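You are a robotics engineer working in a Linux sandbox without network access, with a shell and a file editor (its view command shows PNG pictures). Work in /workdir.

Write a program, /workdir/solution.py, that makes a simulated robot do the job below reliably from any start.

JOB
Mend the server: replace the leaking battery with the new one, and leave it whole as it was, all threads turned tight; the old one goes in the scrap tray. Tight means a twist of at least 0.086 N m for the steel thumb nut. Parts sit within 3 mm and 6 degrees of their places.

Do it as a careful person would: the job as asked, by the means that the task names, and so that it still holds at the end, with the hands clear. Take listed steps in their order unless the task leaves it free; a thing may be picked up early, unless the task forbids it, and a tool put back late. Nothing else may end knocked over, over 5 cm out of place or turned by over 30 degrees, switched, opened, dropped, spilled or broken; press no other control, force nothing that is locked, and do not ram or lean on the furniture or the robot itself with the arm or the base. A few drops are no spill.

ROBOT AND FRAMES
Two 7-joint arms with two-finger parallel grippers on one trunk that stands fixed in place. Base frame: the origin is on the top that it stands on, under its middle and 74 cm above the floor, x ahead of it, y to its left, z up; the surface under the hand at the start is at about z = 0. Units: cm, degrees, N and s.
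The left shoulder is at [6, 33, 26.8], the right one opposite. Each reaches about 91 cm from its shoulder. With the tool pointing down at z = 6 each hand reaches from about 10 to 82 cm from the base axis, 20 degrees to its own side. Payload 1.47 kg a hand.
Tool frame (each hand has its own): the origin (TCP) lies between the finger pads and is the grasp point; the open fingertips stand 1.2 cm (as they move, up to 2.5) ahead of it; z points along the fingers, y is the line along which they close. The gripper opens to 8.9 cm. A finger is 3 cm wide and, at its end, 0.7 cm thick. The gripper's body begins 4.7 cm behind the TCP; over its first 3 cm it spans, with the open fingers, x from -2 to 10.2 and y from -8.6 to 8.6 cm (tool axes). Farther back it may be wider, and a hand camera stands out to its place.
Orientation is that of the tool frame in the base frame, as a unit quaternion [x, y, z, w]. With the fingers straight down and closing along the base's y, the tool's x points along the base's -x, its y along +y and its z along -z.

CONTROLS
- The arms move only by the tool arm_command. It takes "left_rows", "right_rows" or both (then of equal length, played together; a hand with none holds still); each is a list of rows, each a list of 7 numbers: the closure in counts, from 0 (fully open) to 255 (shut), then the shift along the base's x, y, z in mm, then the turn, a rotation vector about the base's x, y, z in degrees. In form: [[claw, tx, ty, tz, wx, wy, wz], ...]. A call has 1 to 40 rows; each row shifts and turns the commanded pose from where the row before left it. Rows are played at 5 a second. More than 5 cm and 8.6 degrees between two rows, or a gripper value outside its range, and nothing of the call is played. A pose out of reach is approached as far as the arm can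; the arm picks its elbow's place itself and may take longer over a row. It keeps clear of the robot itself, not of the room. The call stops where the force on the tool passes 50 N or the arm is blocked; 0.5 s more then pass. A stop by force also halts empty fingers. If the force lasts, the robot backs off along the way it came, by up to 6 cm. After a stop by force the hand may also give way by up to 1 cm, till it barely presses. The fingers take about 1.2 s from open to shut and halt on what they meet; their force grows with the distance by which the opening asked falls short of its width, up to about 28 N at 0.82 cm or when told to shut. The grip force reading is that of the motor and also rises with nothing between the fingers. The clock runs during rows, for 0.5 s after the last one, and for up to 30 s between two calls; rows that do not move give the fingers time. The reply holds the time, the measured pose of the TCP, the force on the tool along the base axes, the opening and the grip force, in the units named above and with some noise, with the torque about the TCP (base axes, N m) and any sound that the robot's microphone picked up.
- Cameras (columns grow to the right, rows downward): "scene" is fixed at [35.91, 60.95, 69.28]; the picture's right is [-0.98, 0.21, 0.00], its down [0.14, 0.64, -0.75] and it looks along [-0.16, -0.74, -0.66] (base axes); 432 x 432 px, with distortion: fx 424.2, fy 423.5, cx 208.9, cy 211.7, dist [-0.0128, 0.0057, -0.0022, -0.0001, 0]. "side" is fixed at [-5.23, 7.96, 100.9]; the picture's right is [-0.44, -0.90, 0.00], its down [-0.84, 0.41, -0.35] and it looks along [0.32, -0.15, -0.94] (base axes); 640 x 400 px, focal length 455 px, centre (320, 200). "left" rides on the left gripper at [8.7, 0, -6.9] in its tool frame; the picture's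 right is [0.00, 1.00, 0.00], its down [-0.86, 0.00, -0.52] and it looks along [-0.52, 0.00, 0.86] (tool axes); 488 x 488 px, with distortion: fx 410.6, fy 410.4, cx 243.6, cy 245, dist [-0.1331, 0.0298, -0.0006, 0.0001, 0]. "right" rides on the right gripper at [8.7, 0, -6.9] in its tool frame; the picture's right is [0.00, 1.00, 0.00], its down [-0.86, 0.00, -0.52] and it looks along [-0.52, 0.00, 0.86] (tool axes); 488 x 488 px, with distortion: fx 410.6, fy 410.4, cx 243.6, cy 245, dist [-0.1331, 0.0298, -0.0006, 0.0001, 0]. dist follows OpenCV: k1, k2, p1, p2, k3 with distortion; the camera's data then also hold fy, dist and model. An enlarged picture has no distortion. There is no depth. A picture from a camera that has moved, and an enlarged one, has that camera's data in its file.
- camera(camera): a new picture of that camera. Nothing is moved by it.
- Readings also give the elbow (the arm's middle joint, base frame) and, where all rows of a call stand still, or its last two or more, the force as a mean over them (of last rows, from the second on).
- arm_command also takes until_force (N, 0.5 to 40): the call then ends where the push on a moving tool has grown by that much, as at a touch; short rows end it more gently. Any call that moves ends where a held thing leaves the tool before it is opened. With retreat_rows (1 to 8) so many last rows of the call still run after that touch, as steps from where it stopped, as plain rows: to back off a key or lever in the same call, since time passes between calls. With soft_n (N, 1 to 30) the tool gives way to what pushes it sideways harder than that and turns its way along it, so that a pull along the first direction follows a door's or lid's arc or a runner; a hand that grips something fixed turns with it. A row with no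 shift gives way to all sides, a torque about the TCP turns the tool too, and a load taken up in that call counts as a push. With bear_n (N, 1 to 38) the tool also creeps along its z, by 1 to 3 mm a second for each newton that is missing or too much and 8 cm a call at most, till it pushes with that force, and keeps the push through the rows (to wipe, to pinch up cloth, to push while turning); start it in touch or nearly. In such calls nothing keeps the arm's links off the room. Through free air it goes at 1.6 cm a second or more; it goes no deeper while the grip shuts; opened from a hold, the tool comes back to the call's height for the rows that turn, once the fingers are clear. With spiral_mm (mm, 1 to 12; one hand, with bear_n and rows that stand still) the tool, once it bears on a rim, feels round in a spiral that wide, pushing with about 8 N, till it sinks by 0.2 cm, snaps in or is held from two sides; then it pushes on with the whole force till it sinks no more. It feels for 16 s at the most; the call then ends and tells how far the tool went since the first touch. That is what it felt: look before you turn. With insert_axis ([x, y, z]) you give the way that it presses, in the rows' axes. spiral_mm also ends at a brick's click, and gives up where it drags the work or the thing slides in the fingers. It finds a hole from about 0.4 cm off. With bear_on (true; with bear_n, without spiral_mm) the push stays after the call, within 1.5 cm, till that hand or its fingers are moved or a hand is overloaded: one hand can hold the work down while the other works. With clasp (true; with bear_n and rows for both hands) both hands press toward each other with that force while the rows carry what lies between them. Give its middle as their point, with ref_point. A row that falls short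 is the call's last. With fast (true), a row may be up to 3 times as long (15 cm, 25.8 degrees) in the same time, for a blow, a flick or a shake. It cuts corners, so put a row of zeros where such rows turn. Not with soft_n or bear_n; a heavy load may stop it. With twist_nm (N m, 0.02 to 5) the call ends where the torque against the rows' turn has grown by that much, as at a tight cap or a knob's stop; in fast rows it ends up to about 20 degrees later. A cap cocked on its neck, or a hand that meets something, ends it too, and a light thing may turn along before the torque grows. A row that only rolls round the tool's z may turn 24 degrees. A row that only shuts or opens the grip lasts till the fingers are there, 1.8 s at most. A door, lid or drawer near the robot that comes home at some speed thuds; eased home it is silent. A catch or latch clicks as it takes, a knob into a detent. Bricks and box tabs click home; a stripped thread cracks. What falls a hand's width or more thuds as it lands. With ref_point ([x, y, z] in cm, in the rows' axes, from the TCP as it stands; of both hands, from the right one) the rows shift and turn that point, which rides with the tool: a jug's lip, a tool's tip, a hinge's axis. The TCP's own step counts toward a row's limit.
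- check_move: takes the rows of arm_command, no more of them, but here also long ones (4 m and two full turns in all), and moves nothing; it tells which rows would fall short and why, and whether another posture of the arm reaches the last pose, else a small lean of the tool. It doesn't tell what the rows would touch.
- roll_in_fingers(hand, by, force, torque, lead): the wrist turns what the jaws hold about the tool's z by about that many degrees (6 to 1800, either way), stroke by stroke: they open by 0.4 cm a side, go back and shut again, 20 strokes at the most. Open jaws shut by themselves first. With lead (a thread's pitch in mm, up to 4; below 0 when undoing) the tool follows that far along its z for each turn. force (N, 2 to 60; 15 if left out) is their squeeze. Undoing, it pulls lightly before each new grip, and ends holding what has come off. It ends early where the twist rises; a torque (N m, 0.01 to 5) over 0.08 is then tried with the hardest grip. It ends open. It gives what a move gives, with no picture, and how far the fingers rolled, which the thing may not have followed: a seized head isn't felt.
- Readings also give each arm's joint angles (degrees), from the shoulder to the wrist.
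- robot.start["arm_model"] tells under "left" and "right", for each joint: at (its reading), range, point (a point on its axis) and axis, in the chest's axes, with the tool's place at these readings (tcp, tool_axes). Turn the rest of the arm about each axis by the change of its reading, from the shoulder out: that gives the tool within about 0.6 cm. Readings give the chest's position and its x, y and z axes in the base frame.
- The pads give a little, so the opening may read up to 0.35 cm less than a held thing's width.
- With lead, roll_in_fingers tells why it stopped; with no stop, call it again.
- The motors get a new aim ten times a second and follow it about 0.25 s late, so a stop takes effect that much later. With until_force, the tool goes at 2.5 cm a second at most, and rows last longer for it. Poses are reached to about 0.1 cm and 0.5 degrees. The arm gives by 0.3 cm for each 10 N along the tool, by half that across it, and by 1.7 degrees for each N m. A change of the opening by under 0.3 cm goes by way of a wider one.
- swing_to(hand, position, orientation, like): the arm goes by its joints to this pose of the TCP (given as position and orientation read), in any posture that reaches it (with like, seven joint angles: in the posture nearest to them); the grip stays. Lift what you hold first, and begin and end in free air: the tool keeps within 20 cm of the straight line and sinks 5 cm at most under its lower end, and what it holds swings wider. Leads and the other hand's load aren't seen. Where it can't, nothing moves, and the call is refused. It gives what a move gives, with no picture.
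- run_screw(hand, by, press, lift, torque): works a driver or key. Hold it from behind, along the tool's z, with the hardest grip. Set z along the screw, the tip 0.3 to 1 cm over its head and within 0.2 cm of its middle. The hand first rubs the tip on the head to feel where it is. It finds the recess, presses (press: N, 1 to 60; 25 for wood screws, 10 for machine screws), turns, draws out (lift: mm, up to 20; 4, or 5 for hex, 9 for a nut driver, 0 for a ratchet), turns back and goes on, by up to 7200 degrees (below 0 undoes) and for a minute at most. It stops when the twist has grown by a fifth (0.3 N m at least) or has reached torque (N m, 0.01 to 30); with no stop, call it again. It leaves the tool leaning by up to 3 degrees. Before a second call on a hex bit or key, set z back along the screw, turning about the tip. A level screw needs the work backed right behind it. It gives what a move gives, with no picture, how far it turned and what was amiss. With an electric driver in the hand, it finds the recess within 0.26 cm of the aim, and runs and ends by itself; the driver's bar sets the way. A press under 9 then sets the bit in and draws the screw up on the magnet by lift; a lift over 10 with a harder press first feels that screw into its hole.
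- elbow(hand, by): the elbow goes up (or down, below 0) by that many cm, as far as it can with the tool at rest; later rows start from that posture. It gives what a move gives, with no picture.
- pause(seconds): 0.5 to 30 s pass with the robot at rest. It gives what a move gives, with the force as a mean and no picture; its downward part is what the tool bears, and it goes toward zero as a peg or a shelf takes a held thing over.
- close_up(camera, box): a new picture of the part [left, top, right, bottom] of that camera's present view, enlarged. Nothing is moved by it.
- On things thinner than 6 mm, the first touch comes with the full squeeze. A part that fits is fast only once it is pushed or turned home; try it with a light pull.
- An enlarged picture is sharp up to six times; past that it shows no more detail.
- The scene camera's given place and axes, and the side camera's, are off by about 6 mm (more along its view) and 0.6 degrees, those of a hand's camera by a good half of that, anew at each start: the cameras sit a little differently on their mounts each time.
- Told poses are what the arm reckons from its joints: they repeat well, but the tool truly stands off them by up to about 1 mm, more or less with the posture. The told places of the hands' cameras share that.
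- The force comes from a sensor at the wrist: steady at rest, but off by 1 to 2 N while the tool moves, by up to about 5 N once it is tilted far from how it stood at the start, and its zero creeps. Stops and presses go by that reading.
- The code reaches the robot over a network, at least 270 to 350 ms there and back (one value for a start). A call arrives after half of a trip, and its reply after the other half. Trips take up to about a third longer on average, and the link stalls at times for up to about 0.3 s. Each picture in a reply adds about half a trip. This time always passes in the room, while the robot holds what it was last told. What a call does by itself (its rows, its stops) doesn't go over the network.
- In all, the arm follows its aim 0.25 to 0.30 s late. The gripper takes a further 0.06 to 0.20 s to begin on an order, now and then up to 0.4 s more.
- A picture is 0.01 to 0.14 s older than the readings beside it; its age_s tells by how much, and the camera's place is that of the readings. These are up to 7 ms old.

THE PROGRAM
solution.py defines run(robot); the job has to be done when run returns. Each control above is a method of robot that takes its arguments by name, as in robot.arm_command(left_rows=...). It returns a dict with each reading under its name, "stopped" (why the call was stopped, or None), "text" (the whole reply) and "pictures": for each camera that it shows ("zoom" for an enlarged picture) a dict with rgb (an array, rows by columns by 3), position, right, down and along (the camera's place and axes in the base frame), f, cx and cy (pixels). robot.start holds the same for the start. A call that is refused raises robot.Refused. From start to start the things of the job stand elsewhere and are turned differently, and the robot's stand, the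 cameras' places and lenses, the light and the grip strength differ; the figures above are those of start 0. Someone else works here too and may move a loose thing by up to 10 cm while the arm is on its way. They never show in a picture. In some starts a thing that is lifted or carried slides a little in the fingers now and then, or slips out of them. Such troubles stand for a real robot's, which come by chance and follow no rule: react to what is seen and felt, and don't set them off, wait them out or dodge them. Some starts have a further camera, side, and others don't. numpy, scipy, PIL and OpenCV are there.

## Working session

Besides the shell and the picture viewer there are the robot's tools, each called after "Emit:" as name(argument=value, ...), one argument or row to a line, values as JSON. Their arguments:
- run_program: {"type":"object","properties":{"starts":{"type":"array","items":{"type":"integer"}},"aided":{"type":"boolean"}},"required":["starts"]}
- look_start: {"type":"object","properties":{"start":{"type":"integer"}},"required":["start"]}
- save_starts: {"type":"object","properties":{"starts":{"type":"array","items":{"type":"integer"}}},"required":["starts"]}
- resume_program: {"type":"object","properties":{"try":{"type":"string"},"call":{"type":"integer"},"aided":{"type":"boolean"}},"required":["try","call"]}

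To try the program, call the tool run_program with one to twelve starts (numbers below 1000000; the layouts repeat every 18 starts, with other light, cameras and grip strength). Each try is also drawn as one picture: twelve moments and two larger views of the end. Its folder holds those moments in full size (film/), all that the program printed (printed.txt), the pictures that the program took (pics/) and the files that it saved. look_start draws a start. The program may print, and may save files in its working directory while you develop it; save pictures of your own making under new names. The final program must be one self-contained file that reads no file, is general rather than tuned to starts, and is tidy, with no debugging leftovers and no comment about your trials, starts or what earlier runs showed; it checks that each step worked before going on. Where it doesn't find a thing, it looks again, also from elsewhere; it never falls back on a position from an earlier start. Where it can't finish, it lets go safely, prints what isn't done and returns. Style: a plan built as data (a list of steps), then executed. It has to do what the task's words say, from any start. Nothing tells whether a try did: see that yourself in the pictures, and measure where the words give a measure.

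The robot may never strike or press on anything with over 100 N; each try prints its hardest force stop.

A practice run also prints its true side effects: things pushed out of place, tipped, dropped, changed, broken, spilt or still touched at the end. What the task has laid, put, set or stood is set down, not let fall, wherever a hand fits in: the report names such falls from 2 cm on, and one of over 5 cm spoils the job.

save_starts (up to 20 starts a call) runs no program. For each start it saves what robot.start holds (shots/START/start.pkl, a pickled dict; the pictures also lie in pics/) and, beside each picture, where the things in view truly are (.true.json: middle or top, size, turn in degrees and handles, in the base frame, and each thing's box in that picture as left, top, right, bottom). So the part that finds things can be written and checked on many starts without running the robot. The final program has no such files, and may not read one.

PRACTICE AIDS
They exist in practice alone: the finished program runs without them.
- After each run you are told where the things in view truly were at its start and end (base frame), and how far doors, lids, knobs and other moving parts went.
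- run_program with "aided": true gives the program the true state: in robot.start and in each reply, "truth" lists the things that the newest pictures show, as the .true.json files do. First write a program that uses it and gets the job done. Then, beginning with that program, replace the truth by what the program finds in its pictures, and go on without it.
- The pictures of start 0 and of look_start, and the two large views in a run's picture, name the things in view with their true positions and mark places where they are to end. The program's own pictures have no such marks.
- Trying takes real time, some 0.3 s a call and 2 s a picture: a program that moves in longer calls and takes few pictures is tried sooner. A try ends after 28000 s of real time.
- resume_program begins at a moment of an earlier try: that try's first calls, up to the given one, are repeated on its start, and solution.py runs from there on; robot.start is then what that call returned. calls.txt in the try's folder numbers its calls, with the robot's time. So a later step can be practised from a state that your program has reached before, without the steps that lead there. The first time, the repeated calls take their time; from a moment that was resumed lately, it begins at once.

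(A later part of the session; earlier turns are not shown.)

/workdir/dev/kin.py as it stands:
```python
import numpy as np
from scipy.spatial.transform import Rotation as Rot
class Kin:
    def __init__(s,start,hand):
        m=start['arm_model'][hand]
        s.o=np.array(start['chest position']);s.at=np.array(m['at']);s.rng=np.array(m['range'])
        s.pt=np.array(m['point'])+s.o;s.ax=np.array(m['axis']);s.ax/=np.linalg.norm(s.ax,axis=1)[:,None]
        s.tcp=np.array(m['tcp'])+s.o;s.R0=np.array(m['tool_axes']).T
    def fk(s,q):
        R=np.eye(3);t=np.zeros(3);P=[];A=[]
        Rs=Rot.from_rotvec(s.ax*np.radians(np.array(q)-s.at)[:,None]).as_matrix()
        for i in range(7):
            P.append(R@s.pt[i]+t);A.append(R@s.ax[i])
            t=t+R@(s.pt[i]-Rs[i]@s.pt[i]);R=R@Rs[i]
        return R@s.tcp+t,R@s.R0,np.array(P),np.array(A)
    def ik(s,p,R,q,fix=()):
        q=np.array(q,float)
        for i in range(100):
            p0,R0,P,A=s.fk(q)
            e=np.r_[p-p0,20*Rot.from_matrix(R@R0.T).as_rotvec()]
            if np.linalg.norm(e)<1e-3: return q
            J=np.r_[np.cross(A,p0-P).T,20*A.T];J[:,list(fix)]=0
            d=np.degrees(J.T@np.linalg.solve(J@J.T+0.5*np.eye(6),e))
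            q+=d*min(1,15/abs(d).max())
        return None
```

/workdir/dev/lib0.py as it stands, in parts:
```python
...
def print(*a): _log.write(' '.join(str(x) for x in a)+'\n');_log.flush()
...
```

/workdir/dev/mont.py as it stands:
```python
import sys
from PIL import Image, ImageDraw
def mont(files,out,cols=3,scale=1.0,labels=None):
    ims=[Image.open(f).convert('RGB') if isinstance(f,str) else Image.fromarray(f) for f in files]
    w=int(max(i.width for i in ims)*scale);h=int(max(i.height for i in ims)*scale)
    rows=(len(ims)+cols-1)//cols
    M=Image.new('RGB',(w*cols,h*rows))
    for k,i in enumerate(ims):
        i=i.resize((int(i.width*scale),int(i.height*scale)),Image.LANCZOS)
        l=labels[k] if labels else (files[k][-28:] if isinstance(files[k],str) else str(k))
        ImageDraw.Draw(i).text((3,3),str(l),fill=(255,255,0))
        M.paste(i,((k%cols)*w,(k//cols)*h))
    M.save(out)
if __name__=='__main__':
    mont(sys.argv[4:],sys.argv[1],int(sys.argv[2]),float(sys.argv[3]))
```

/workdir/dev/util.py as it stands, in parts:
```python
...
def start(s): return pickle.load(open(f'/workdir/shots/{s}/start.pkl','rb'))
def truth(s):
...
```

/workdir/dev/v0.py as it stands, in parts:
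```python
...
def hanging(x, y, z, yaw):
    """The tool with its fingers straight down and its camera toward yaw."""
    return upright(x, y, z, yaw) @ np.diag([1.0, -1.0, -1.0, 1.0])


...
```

```bash
cd /workdir/dev; python - <<'EOF'
from util import *
from kin import *
from v0 import hanging
np.set_printoptions(precision=1,suppress=True,linewidth=200)
s=start(14);K=Kin(s,'right')
print(K.pt,K.ax.round(2), s['arm_model']['right'].keys())
def P(r,b,z,t): return hanging(6+r*np.cos(np.radians(b)),-33+r*np.sin(np.radians(b)),z,b+t)
T=P(42,40,36,0);qn=K.ik(T[:3,3],T[:3,:3],[40,0,0,90,0,90,0],[4]);print(qn,K.fk(qn)[2][3])
for j5 in (165,-165):
    for r,z in ((42,36),(30,20),(17,20),(17,4)):
        T=P(r,40,z,180);q=K.ik(T[:3,3],T[:3,:3],[40,0,0,90,j5,-70,0],[4]);print(j5,r,z,q,K.fk(q)[2][3])
        if r==42: print(np.array([K.fk(qn+(q-qn)*t)[0] for t in np.linspace(0,1,7)]).T)
for k in range(18):
    T=truth(k);print(k,[(n.split()[-1][:4],T[n]['centre'][:2],T[n]['yaw']) for n in ('server cover','new battery','scrap tray','server leaflet','coffee mug') if n in T])
EOF
grep -h "swing" ../runs/01[123]*/log.txt | cut -c1-220 | head; tail -n 25 ../runs/012_start11/log.txt | cut -c1-200
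```

```text
[[  6.  -33.   26.8]
 [  6.  -33.   26.8]
 [ 10.  -30.9  55.8]
 [ 13.9 -27.6  55. ]
 [ 40.4  -6.1  63.4]
 [ 40.4  -6.1  63.4]
 [ 46.2  -1.2  53.8]] [[ 0.   0.   1. ]
 [-0.5  0.9  0. ]
 [ 0.1  0.1  1. ]
 [-0.6  0.8  0. ]
 [ 0.8  0.6  0. ]
 [-0.6  0.8 -0. ]
 [ 0.   0.  -1. ]] dict_keys(['at', 'range', 'point', 'axis', 'slides', 'tcp', 'tool_axes'])
[ 40.  -11.1   0.  107.1   0.   83.9   0. ] [  5.7 -33.3  56.6]
165 42 36 [ 16.2  24.4  38.8  68.1 165.  -92.3  11.7] [ 20.3 -25.4  51.8]
[[38.2 42.7 50.4 59.3 62.1 53.7 38.2]
 [-6.  10.6 15.5  9.3 -0.1 -5.1 -6. ]
 [36.  45.  56.6 59.9 51.3 39.2 36. ]]
165 30 20 [127.3 -13.2 -77.8 124.2 165.  -59.5  17.6] [ 13.5 -34.4  55.6]
165 17 20 [ 79.4 -32.4 -25.3 148.6 165.  -62.1  24.8] [  6.1 -44.9  54.1]
165 17 4 [ 99.8  -8.1 -53.3 159.8 165.  -25.8  20.3] [ 10.3 -33.3  56.3]
-165 42 36 [  63.9   24.4  -38.8   68.1 -165.   -92.3  -11.7] [ 15.9 -20.3  51.8]
[[38.2 55.3 61.5 56.9 48.2 41.8 38.2]
 [-6.  -4.5  2.3 12.2 16.5  9.1 -6. ]
 [36.  45.  56.6 60.  51.3 39.2 36. ]]
-165 30 20 [ -47.3  -13.2   77.8  124.2 -165.   -59.5  -17.5] [  6.  -25.4  55.6]
-165 17 20 [   0.7  -32.4   25.3  148.6 -165.   -62.1  -24.7] [ -5.7 -30.9  54.1]
-165 17 4 [ -19.7   -8.1   53.3  159.8 -165.   -25.8  -20.3] [  6.5 -28.7  56.3]
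0 [('cove', [16.5, -2.4], -122.0), ('batt', [34.8, -3.1], 162.0), ('tray', [27.4, -28.9], -9.0), ('leaf', [60.4, 0.4], -95.0)]
1 [('cove', [30.1, 20.5], -127.0), ('batt', [18.3, 11.0], -60.0), ('tray', [16.5, -12.4], 36.0), ('leaf', [54.8, 25.2], -89.0), ('mug', [47.1, 57.0], 168.0)]
2 [('cove', [17.4, 11.0], -142.0), ('batt', [30.2, 9.6], -100.0), ('tray', [21.4, -26.1], 31.0), ('leaf', [56.4, -4.8], -83.0), ('mug', [47.1, 47.0], 168.0)]
3 [('cove', [31.1, 16.3], -110.0), ('batt', [29.2, 1.0], -53.0), ('tray', [24.9, -24.7], 21.0), ('leaf', [62.5, -0.3], -91.0), ('mug', [47.1, 47.0], 168.0)]
4 [('cove', [26.2, -25.9], -73.0), ('batt', [9.4, -18.7], 9.0), ('tray', [16.6, -48.8], -6.0), ('leaf', [52.1, -25.6], -106.0), ('mug', [42.0, 22.0], 168.0)]
5 [('cove', [11.2, 13.3], -120.0), ('batt', [16.1, -8.8], -55.0), ('tray', [29.5, 15.4], 135.0), ('leaf', [60.9, 3.2], -89.0), ('mug', [47.0, 52.0], 168.0)]
6 [('cove', [31.3, 13.9], -50.0), ('batt', [12.0, 6.1], -144.0), ('tray', [22.0, -24.1], -26.0), ('leaf', [52.5, 3.2], -84.0)]
7 [('cove', [27.2, 17.0], -143.0), ('batt', [24.7, -2.7], -42.0), ('tray', [16.6, -15.8], 10.0), ('leaf', [51.9, 13.0], -76.0), ('mug', [47.1, 52.0], 168.0)]
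8 [('cove', [16.7, -7.3], -168.0), ('batt', [31.2, -13.3], 166.0), ('tray', [28.8, -24.2], -15.0), ('leaf', [52.9, -15.5], -76.0), ('mug', [47.0, 27.0], 168.0)]
9 [('cove', [31.7, 22.6], -78.0), ('batt', [21.7, 9.7], 83.0), ('tray', [16.0, -15.5], -37.0), ('leaf', [52.6, 15.7], -96.0), ('mug', [47.0, 57.0], 168.0)]
10 [('cove', [34.4, -20.3], -11.0), ('batt', [28.4, -9.9], 117.0), ('tray', [24.8, -36.0], -21.0), ('leaf', [56.5, -16.8], -94.0)]
11 [('cove', [21.6, -36.3], -95.0), ('batt', [9.9, -50.8], 177.0), ('tray', [28.7, -56.6], 9.0), ('mug', [47.0, 7.0], 168.0)]
12 [('cove', [12.3, -12.7], -58.0), ('batt', [30.4, -22.6], 76.0), ('tray', [23.3, -38.4], -14.0), ('leaf', [52.7, -17.2], -107.0), ('mug', [47.1, 27.0], 168.0)]
13 [('cove', [36.0, 13.0], -145.0), ('batt', [27.2, 0.0], 128.0), ('tray', [26.1, -23.1], 11.0), ('leaf', [57.4, -5.2], -93.0), ('mug', [47.1, 47.0], 168.0)]
14 [('cove', [24.8, 15.7], -86.0), ('batt', [34.3, -1.2], 92.0), ('tray', [24.1, -24.8], -27.0), ('leaf', [51.0, 1.6], -92.0), ('mug', [47.1, 47.0], 168.0)]
15 [('cove', [22.8, -21.6], -78.0), ('batt', [21.1, -37.0], -17.0), ('tray', [14.9, -51.8], -28.0), ('leaf', [48.4, -19.3], -102.0), ('mug', [47.1, 17.0], 168.0)]
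16 [('cove', [16.7, 0.5], -106.0), ('batt', [26.4, -10.0], -95.0), ('tray', [24.4, -24.3], -20.0), ('leaf', [56.3, -12.2], -99.0), ('mug', [47.1, 42.0], 168.0)]
17 [('cove', [24.7, 24.0], -63.0), ('batt', [30.0, 3.0], 116.0), ('tray', [18.2, -14.8], -36.0), ('leaf', [61.4, 19.2], -93.0), ('mug', [47.1, 57.0], 168.0)]
swing t 11.7 p [30.0, -39.99, 32.97] yaw 85.22 tilt 0.00 F [-0.4, 0.0, -0.4] T [0.01, -0.06, -0.01] w 3.67 0.1 q [68, -37, -50, 118, 153, -87, 120]  
swing t 10.6 p [31.97, -32.93, 22.02] yaw 85.06 tilt 0.16 F [-0.4, 0.0, -0.5] T [0.01, -0.05, 0.0] w 5.08 0.1 q [56, -17, -46, 130, 166, -62, 113]  
swing [ 0.1  0.2 -0.4] [-0.21 -0.08 -0.03] 74.6
swing [ 0.2 -0.  -0.6] [-0.17 -0.19 -0.03] 76.2
swing [ 0.  -0.7  0.4] [-0.17 -0.19 -0.03] 77.6
mv [ 18.43 -17.33   8.  ] t 73.2 p [18.43, -17.3, 8.02] yaw 137.29 tilt 0.16 F [-0.1, 0.3, 0.0] T [-0.04, -0.02, 0.01] w 5.08 0.0 q [35, -49, 26, 180, 25, 50, -102]  
      elbow [-10.99, -42.1, 49.49] [[0.0, -130.0]]
mv [ 18.43 -17.33   6.  ] t 74.6 p [18.48, -17.32, 5.98] yaw 136.82 tilt 0.26 F [-0.3, 0.2, -0.1] T [-0.02, -0.05, 0.01] w 5.08 0.1 q [38, -42, 22, 181, 22, 41, -99]  
      elbow [-7.61, -41.21, 52.0] [[0.0, -80.0]]
mv [ 18.43 -17.33   4.  ] t 75.8 p [18.43, -17.31, 5.82] yaw 136.82 tilt 0.11 F [-0.4, 0.1, -0.1] T [-0.02, -0.05, 0.01] w 5.08 0.0 q [37, -42, 24, 181, 24, 41, -100]  ["right hand out of reach, appro
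      elbow [-7.9, -40.9, 51.89] [[0.0, -80.0]]
mv [ 18.43 -17.33  22.  ] t 78.3 p [18.41, -17.35, 22.05] yaw 136.93 tilt 0.23 F [-0.3, 0.0, -0.6] T [0.0, -0.06, 0.0] w 5.08 0.0 q [32, -62, 15, 161, 13, 80, -100]  
      elbow [-14.68, -44.4, 44.98] [[170.0, -170.0]]
mv [ 21.54 -13.42  22.  ] t 81.5 p [21.49, -13.33, 22.01] yaw 52.10 tilt 0.26 F [-0.5, 0.2, -0.6] T [-0.05, -0.07, 0.0] w 5.08 0.0 q [6, -57, 35, 154, 30, 80, -30]  
mv [ 18.43 -17.33  22.  ] t 82.9 p [18.43, -17.34, 22.0] yaw 52.21 tilt 0.47 F [-0.2, 0.3, -0.4] T [-0.04, -0.01, 0.01] w 5.08 0.1 q [11, -70, 29, 160, 27, 87, -32]  
      elbow [-20.01, -35.3, 41.1] [[90.0, -250.0]]
mv [ 18.43 -17.33  16.  ] t 84.2 p [18.41, -17.36, 16.02] yaw 51.80 tilt 0.34 F [0.3, 0.3, -0.3] T [-0.02, 0.03, 0.02] w 5.08 0.1 q [14, -69, 35, 168, 33, 78, -31]  
      elbow [-19.69, -36.2, 41.39] [[160.0, -240.0]]
mv [ 18.43 -17.33  12.  ] t 85.7 p [18.46, -17.4, 11.98] yaw 52.21 tilt 0.11 F [-0.5, 0.2, -0.1] T [-0.02, -0.06, 0.01] w 5.08 0.1 q [16, -66, 42, 174, 40, 71, -32]  
      elbow [-19.2, -36.5, 42.29] [[10.0, -230.0]]
mv [ 18.43 -17.33  10.  ] t 87.2 p [18.38, -17.25, 10.02] yaw 51.70 tilt 0.00 F [-0.2, 0.1, -0.5] T [0.01, -0.03, 0.01] w 5.08 0.0 q [26, -57, 34, 177, 33, 60, -24]  
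      elbow [-15.2, -40.09, 46.41] [[0.0, -220.0]]
mv [ 18.43 -17.33   8.  ] t 88.6 p [18.5, -17.37, 8.02] yaw 52.21 tilt 0.11 F [0.1, 0.2, -0.1] T [-0.03, 0.0, 0.0] w 5.08 0.1 q [32, -50, 28, 179, 28, 50, -19]  
      elbow [-11.68, -41.2, 49.3] [[0.0, -220.0]]
mv [ 18.43 -17.33   6.  ] t 91.2 p [18.41, -17.34, 5.92] yaw 52.10 tilt 0.16 F [-0.1, -0.1, -0.2] T [0.0, -0.01, 0.02] w 5.08 0.0 q [92, -58, -60, 178, -59, 60, 37]  
      elbow [11.21, -56.5, 44.3] [[160.0, -220.0]]
mv [ 18.43 -17.33   4.  ] t 92.3 p [18.47, -17.33, 4.03] yaw 52.10 tilt 0.00 F [0.0, 0.4, -0.4] T [-0.06, 0.01, 0.02] w 5.08 0.1 q [93, -52, -65, 178, -64, 53, 38]  
      elbow [11.9, -54.41, 46.61] [[150.0, -220.0]]
mv [ 18.43 -17.33  22.  ] t 94.9 p [18.34, -17.29, 22.02] yaw 51.70 tilt 0.51 F [-0.1, 0.1, -0.4] T [0.0, -0.02, 0.0] w 5.08 0.2 q [98, -73, -32, 160, -30, 90, 36]  
      elbow [12.39, -59.0, 39.79] [[210.0, -250.0]]
```

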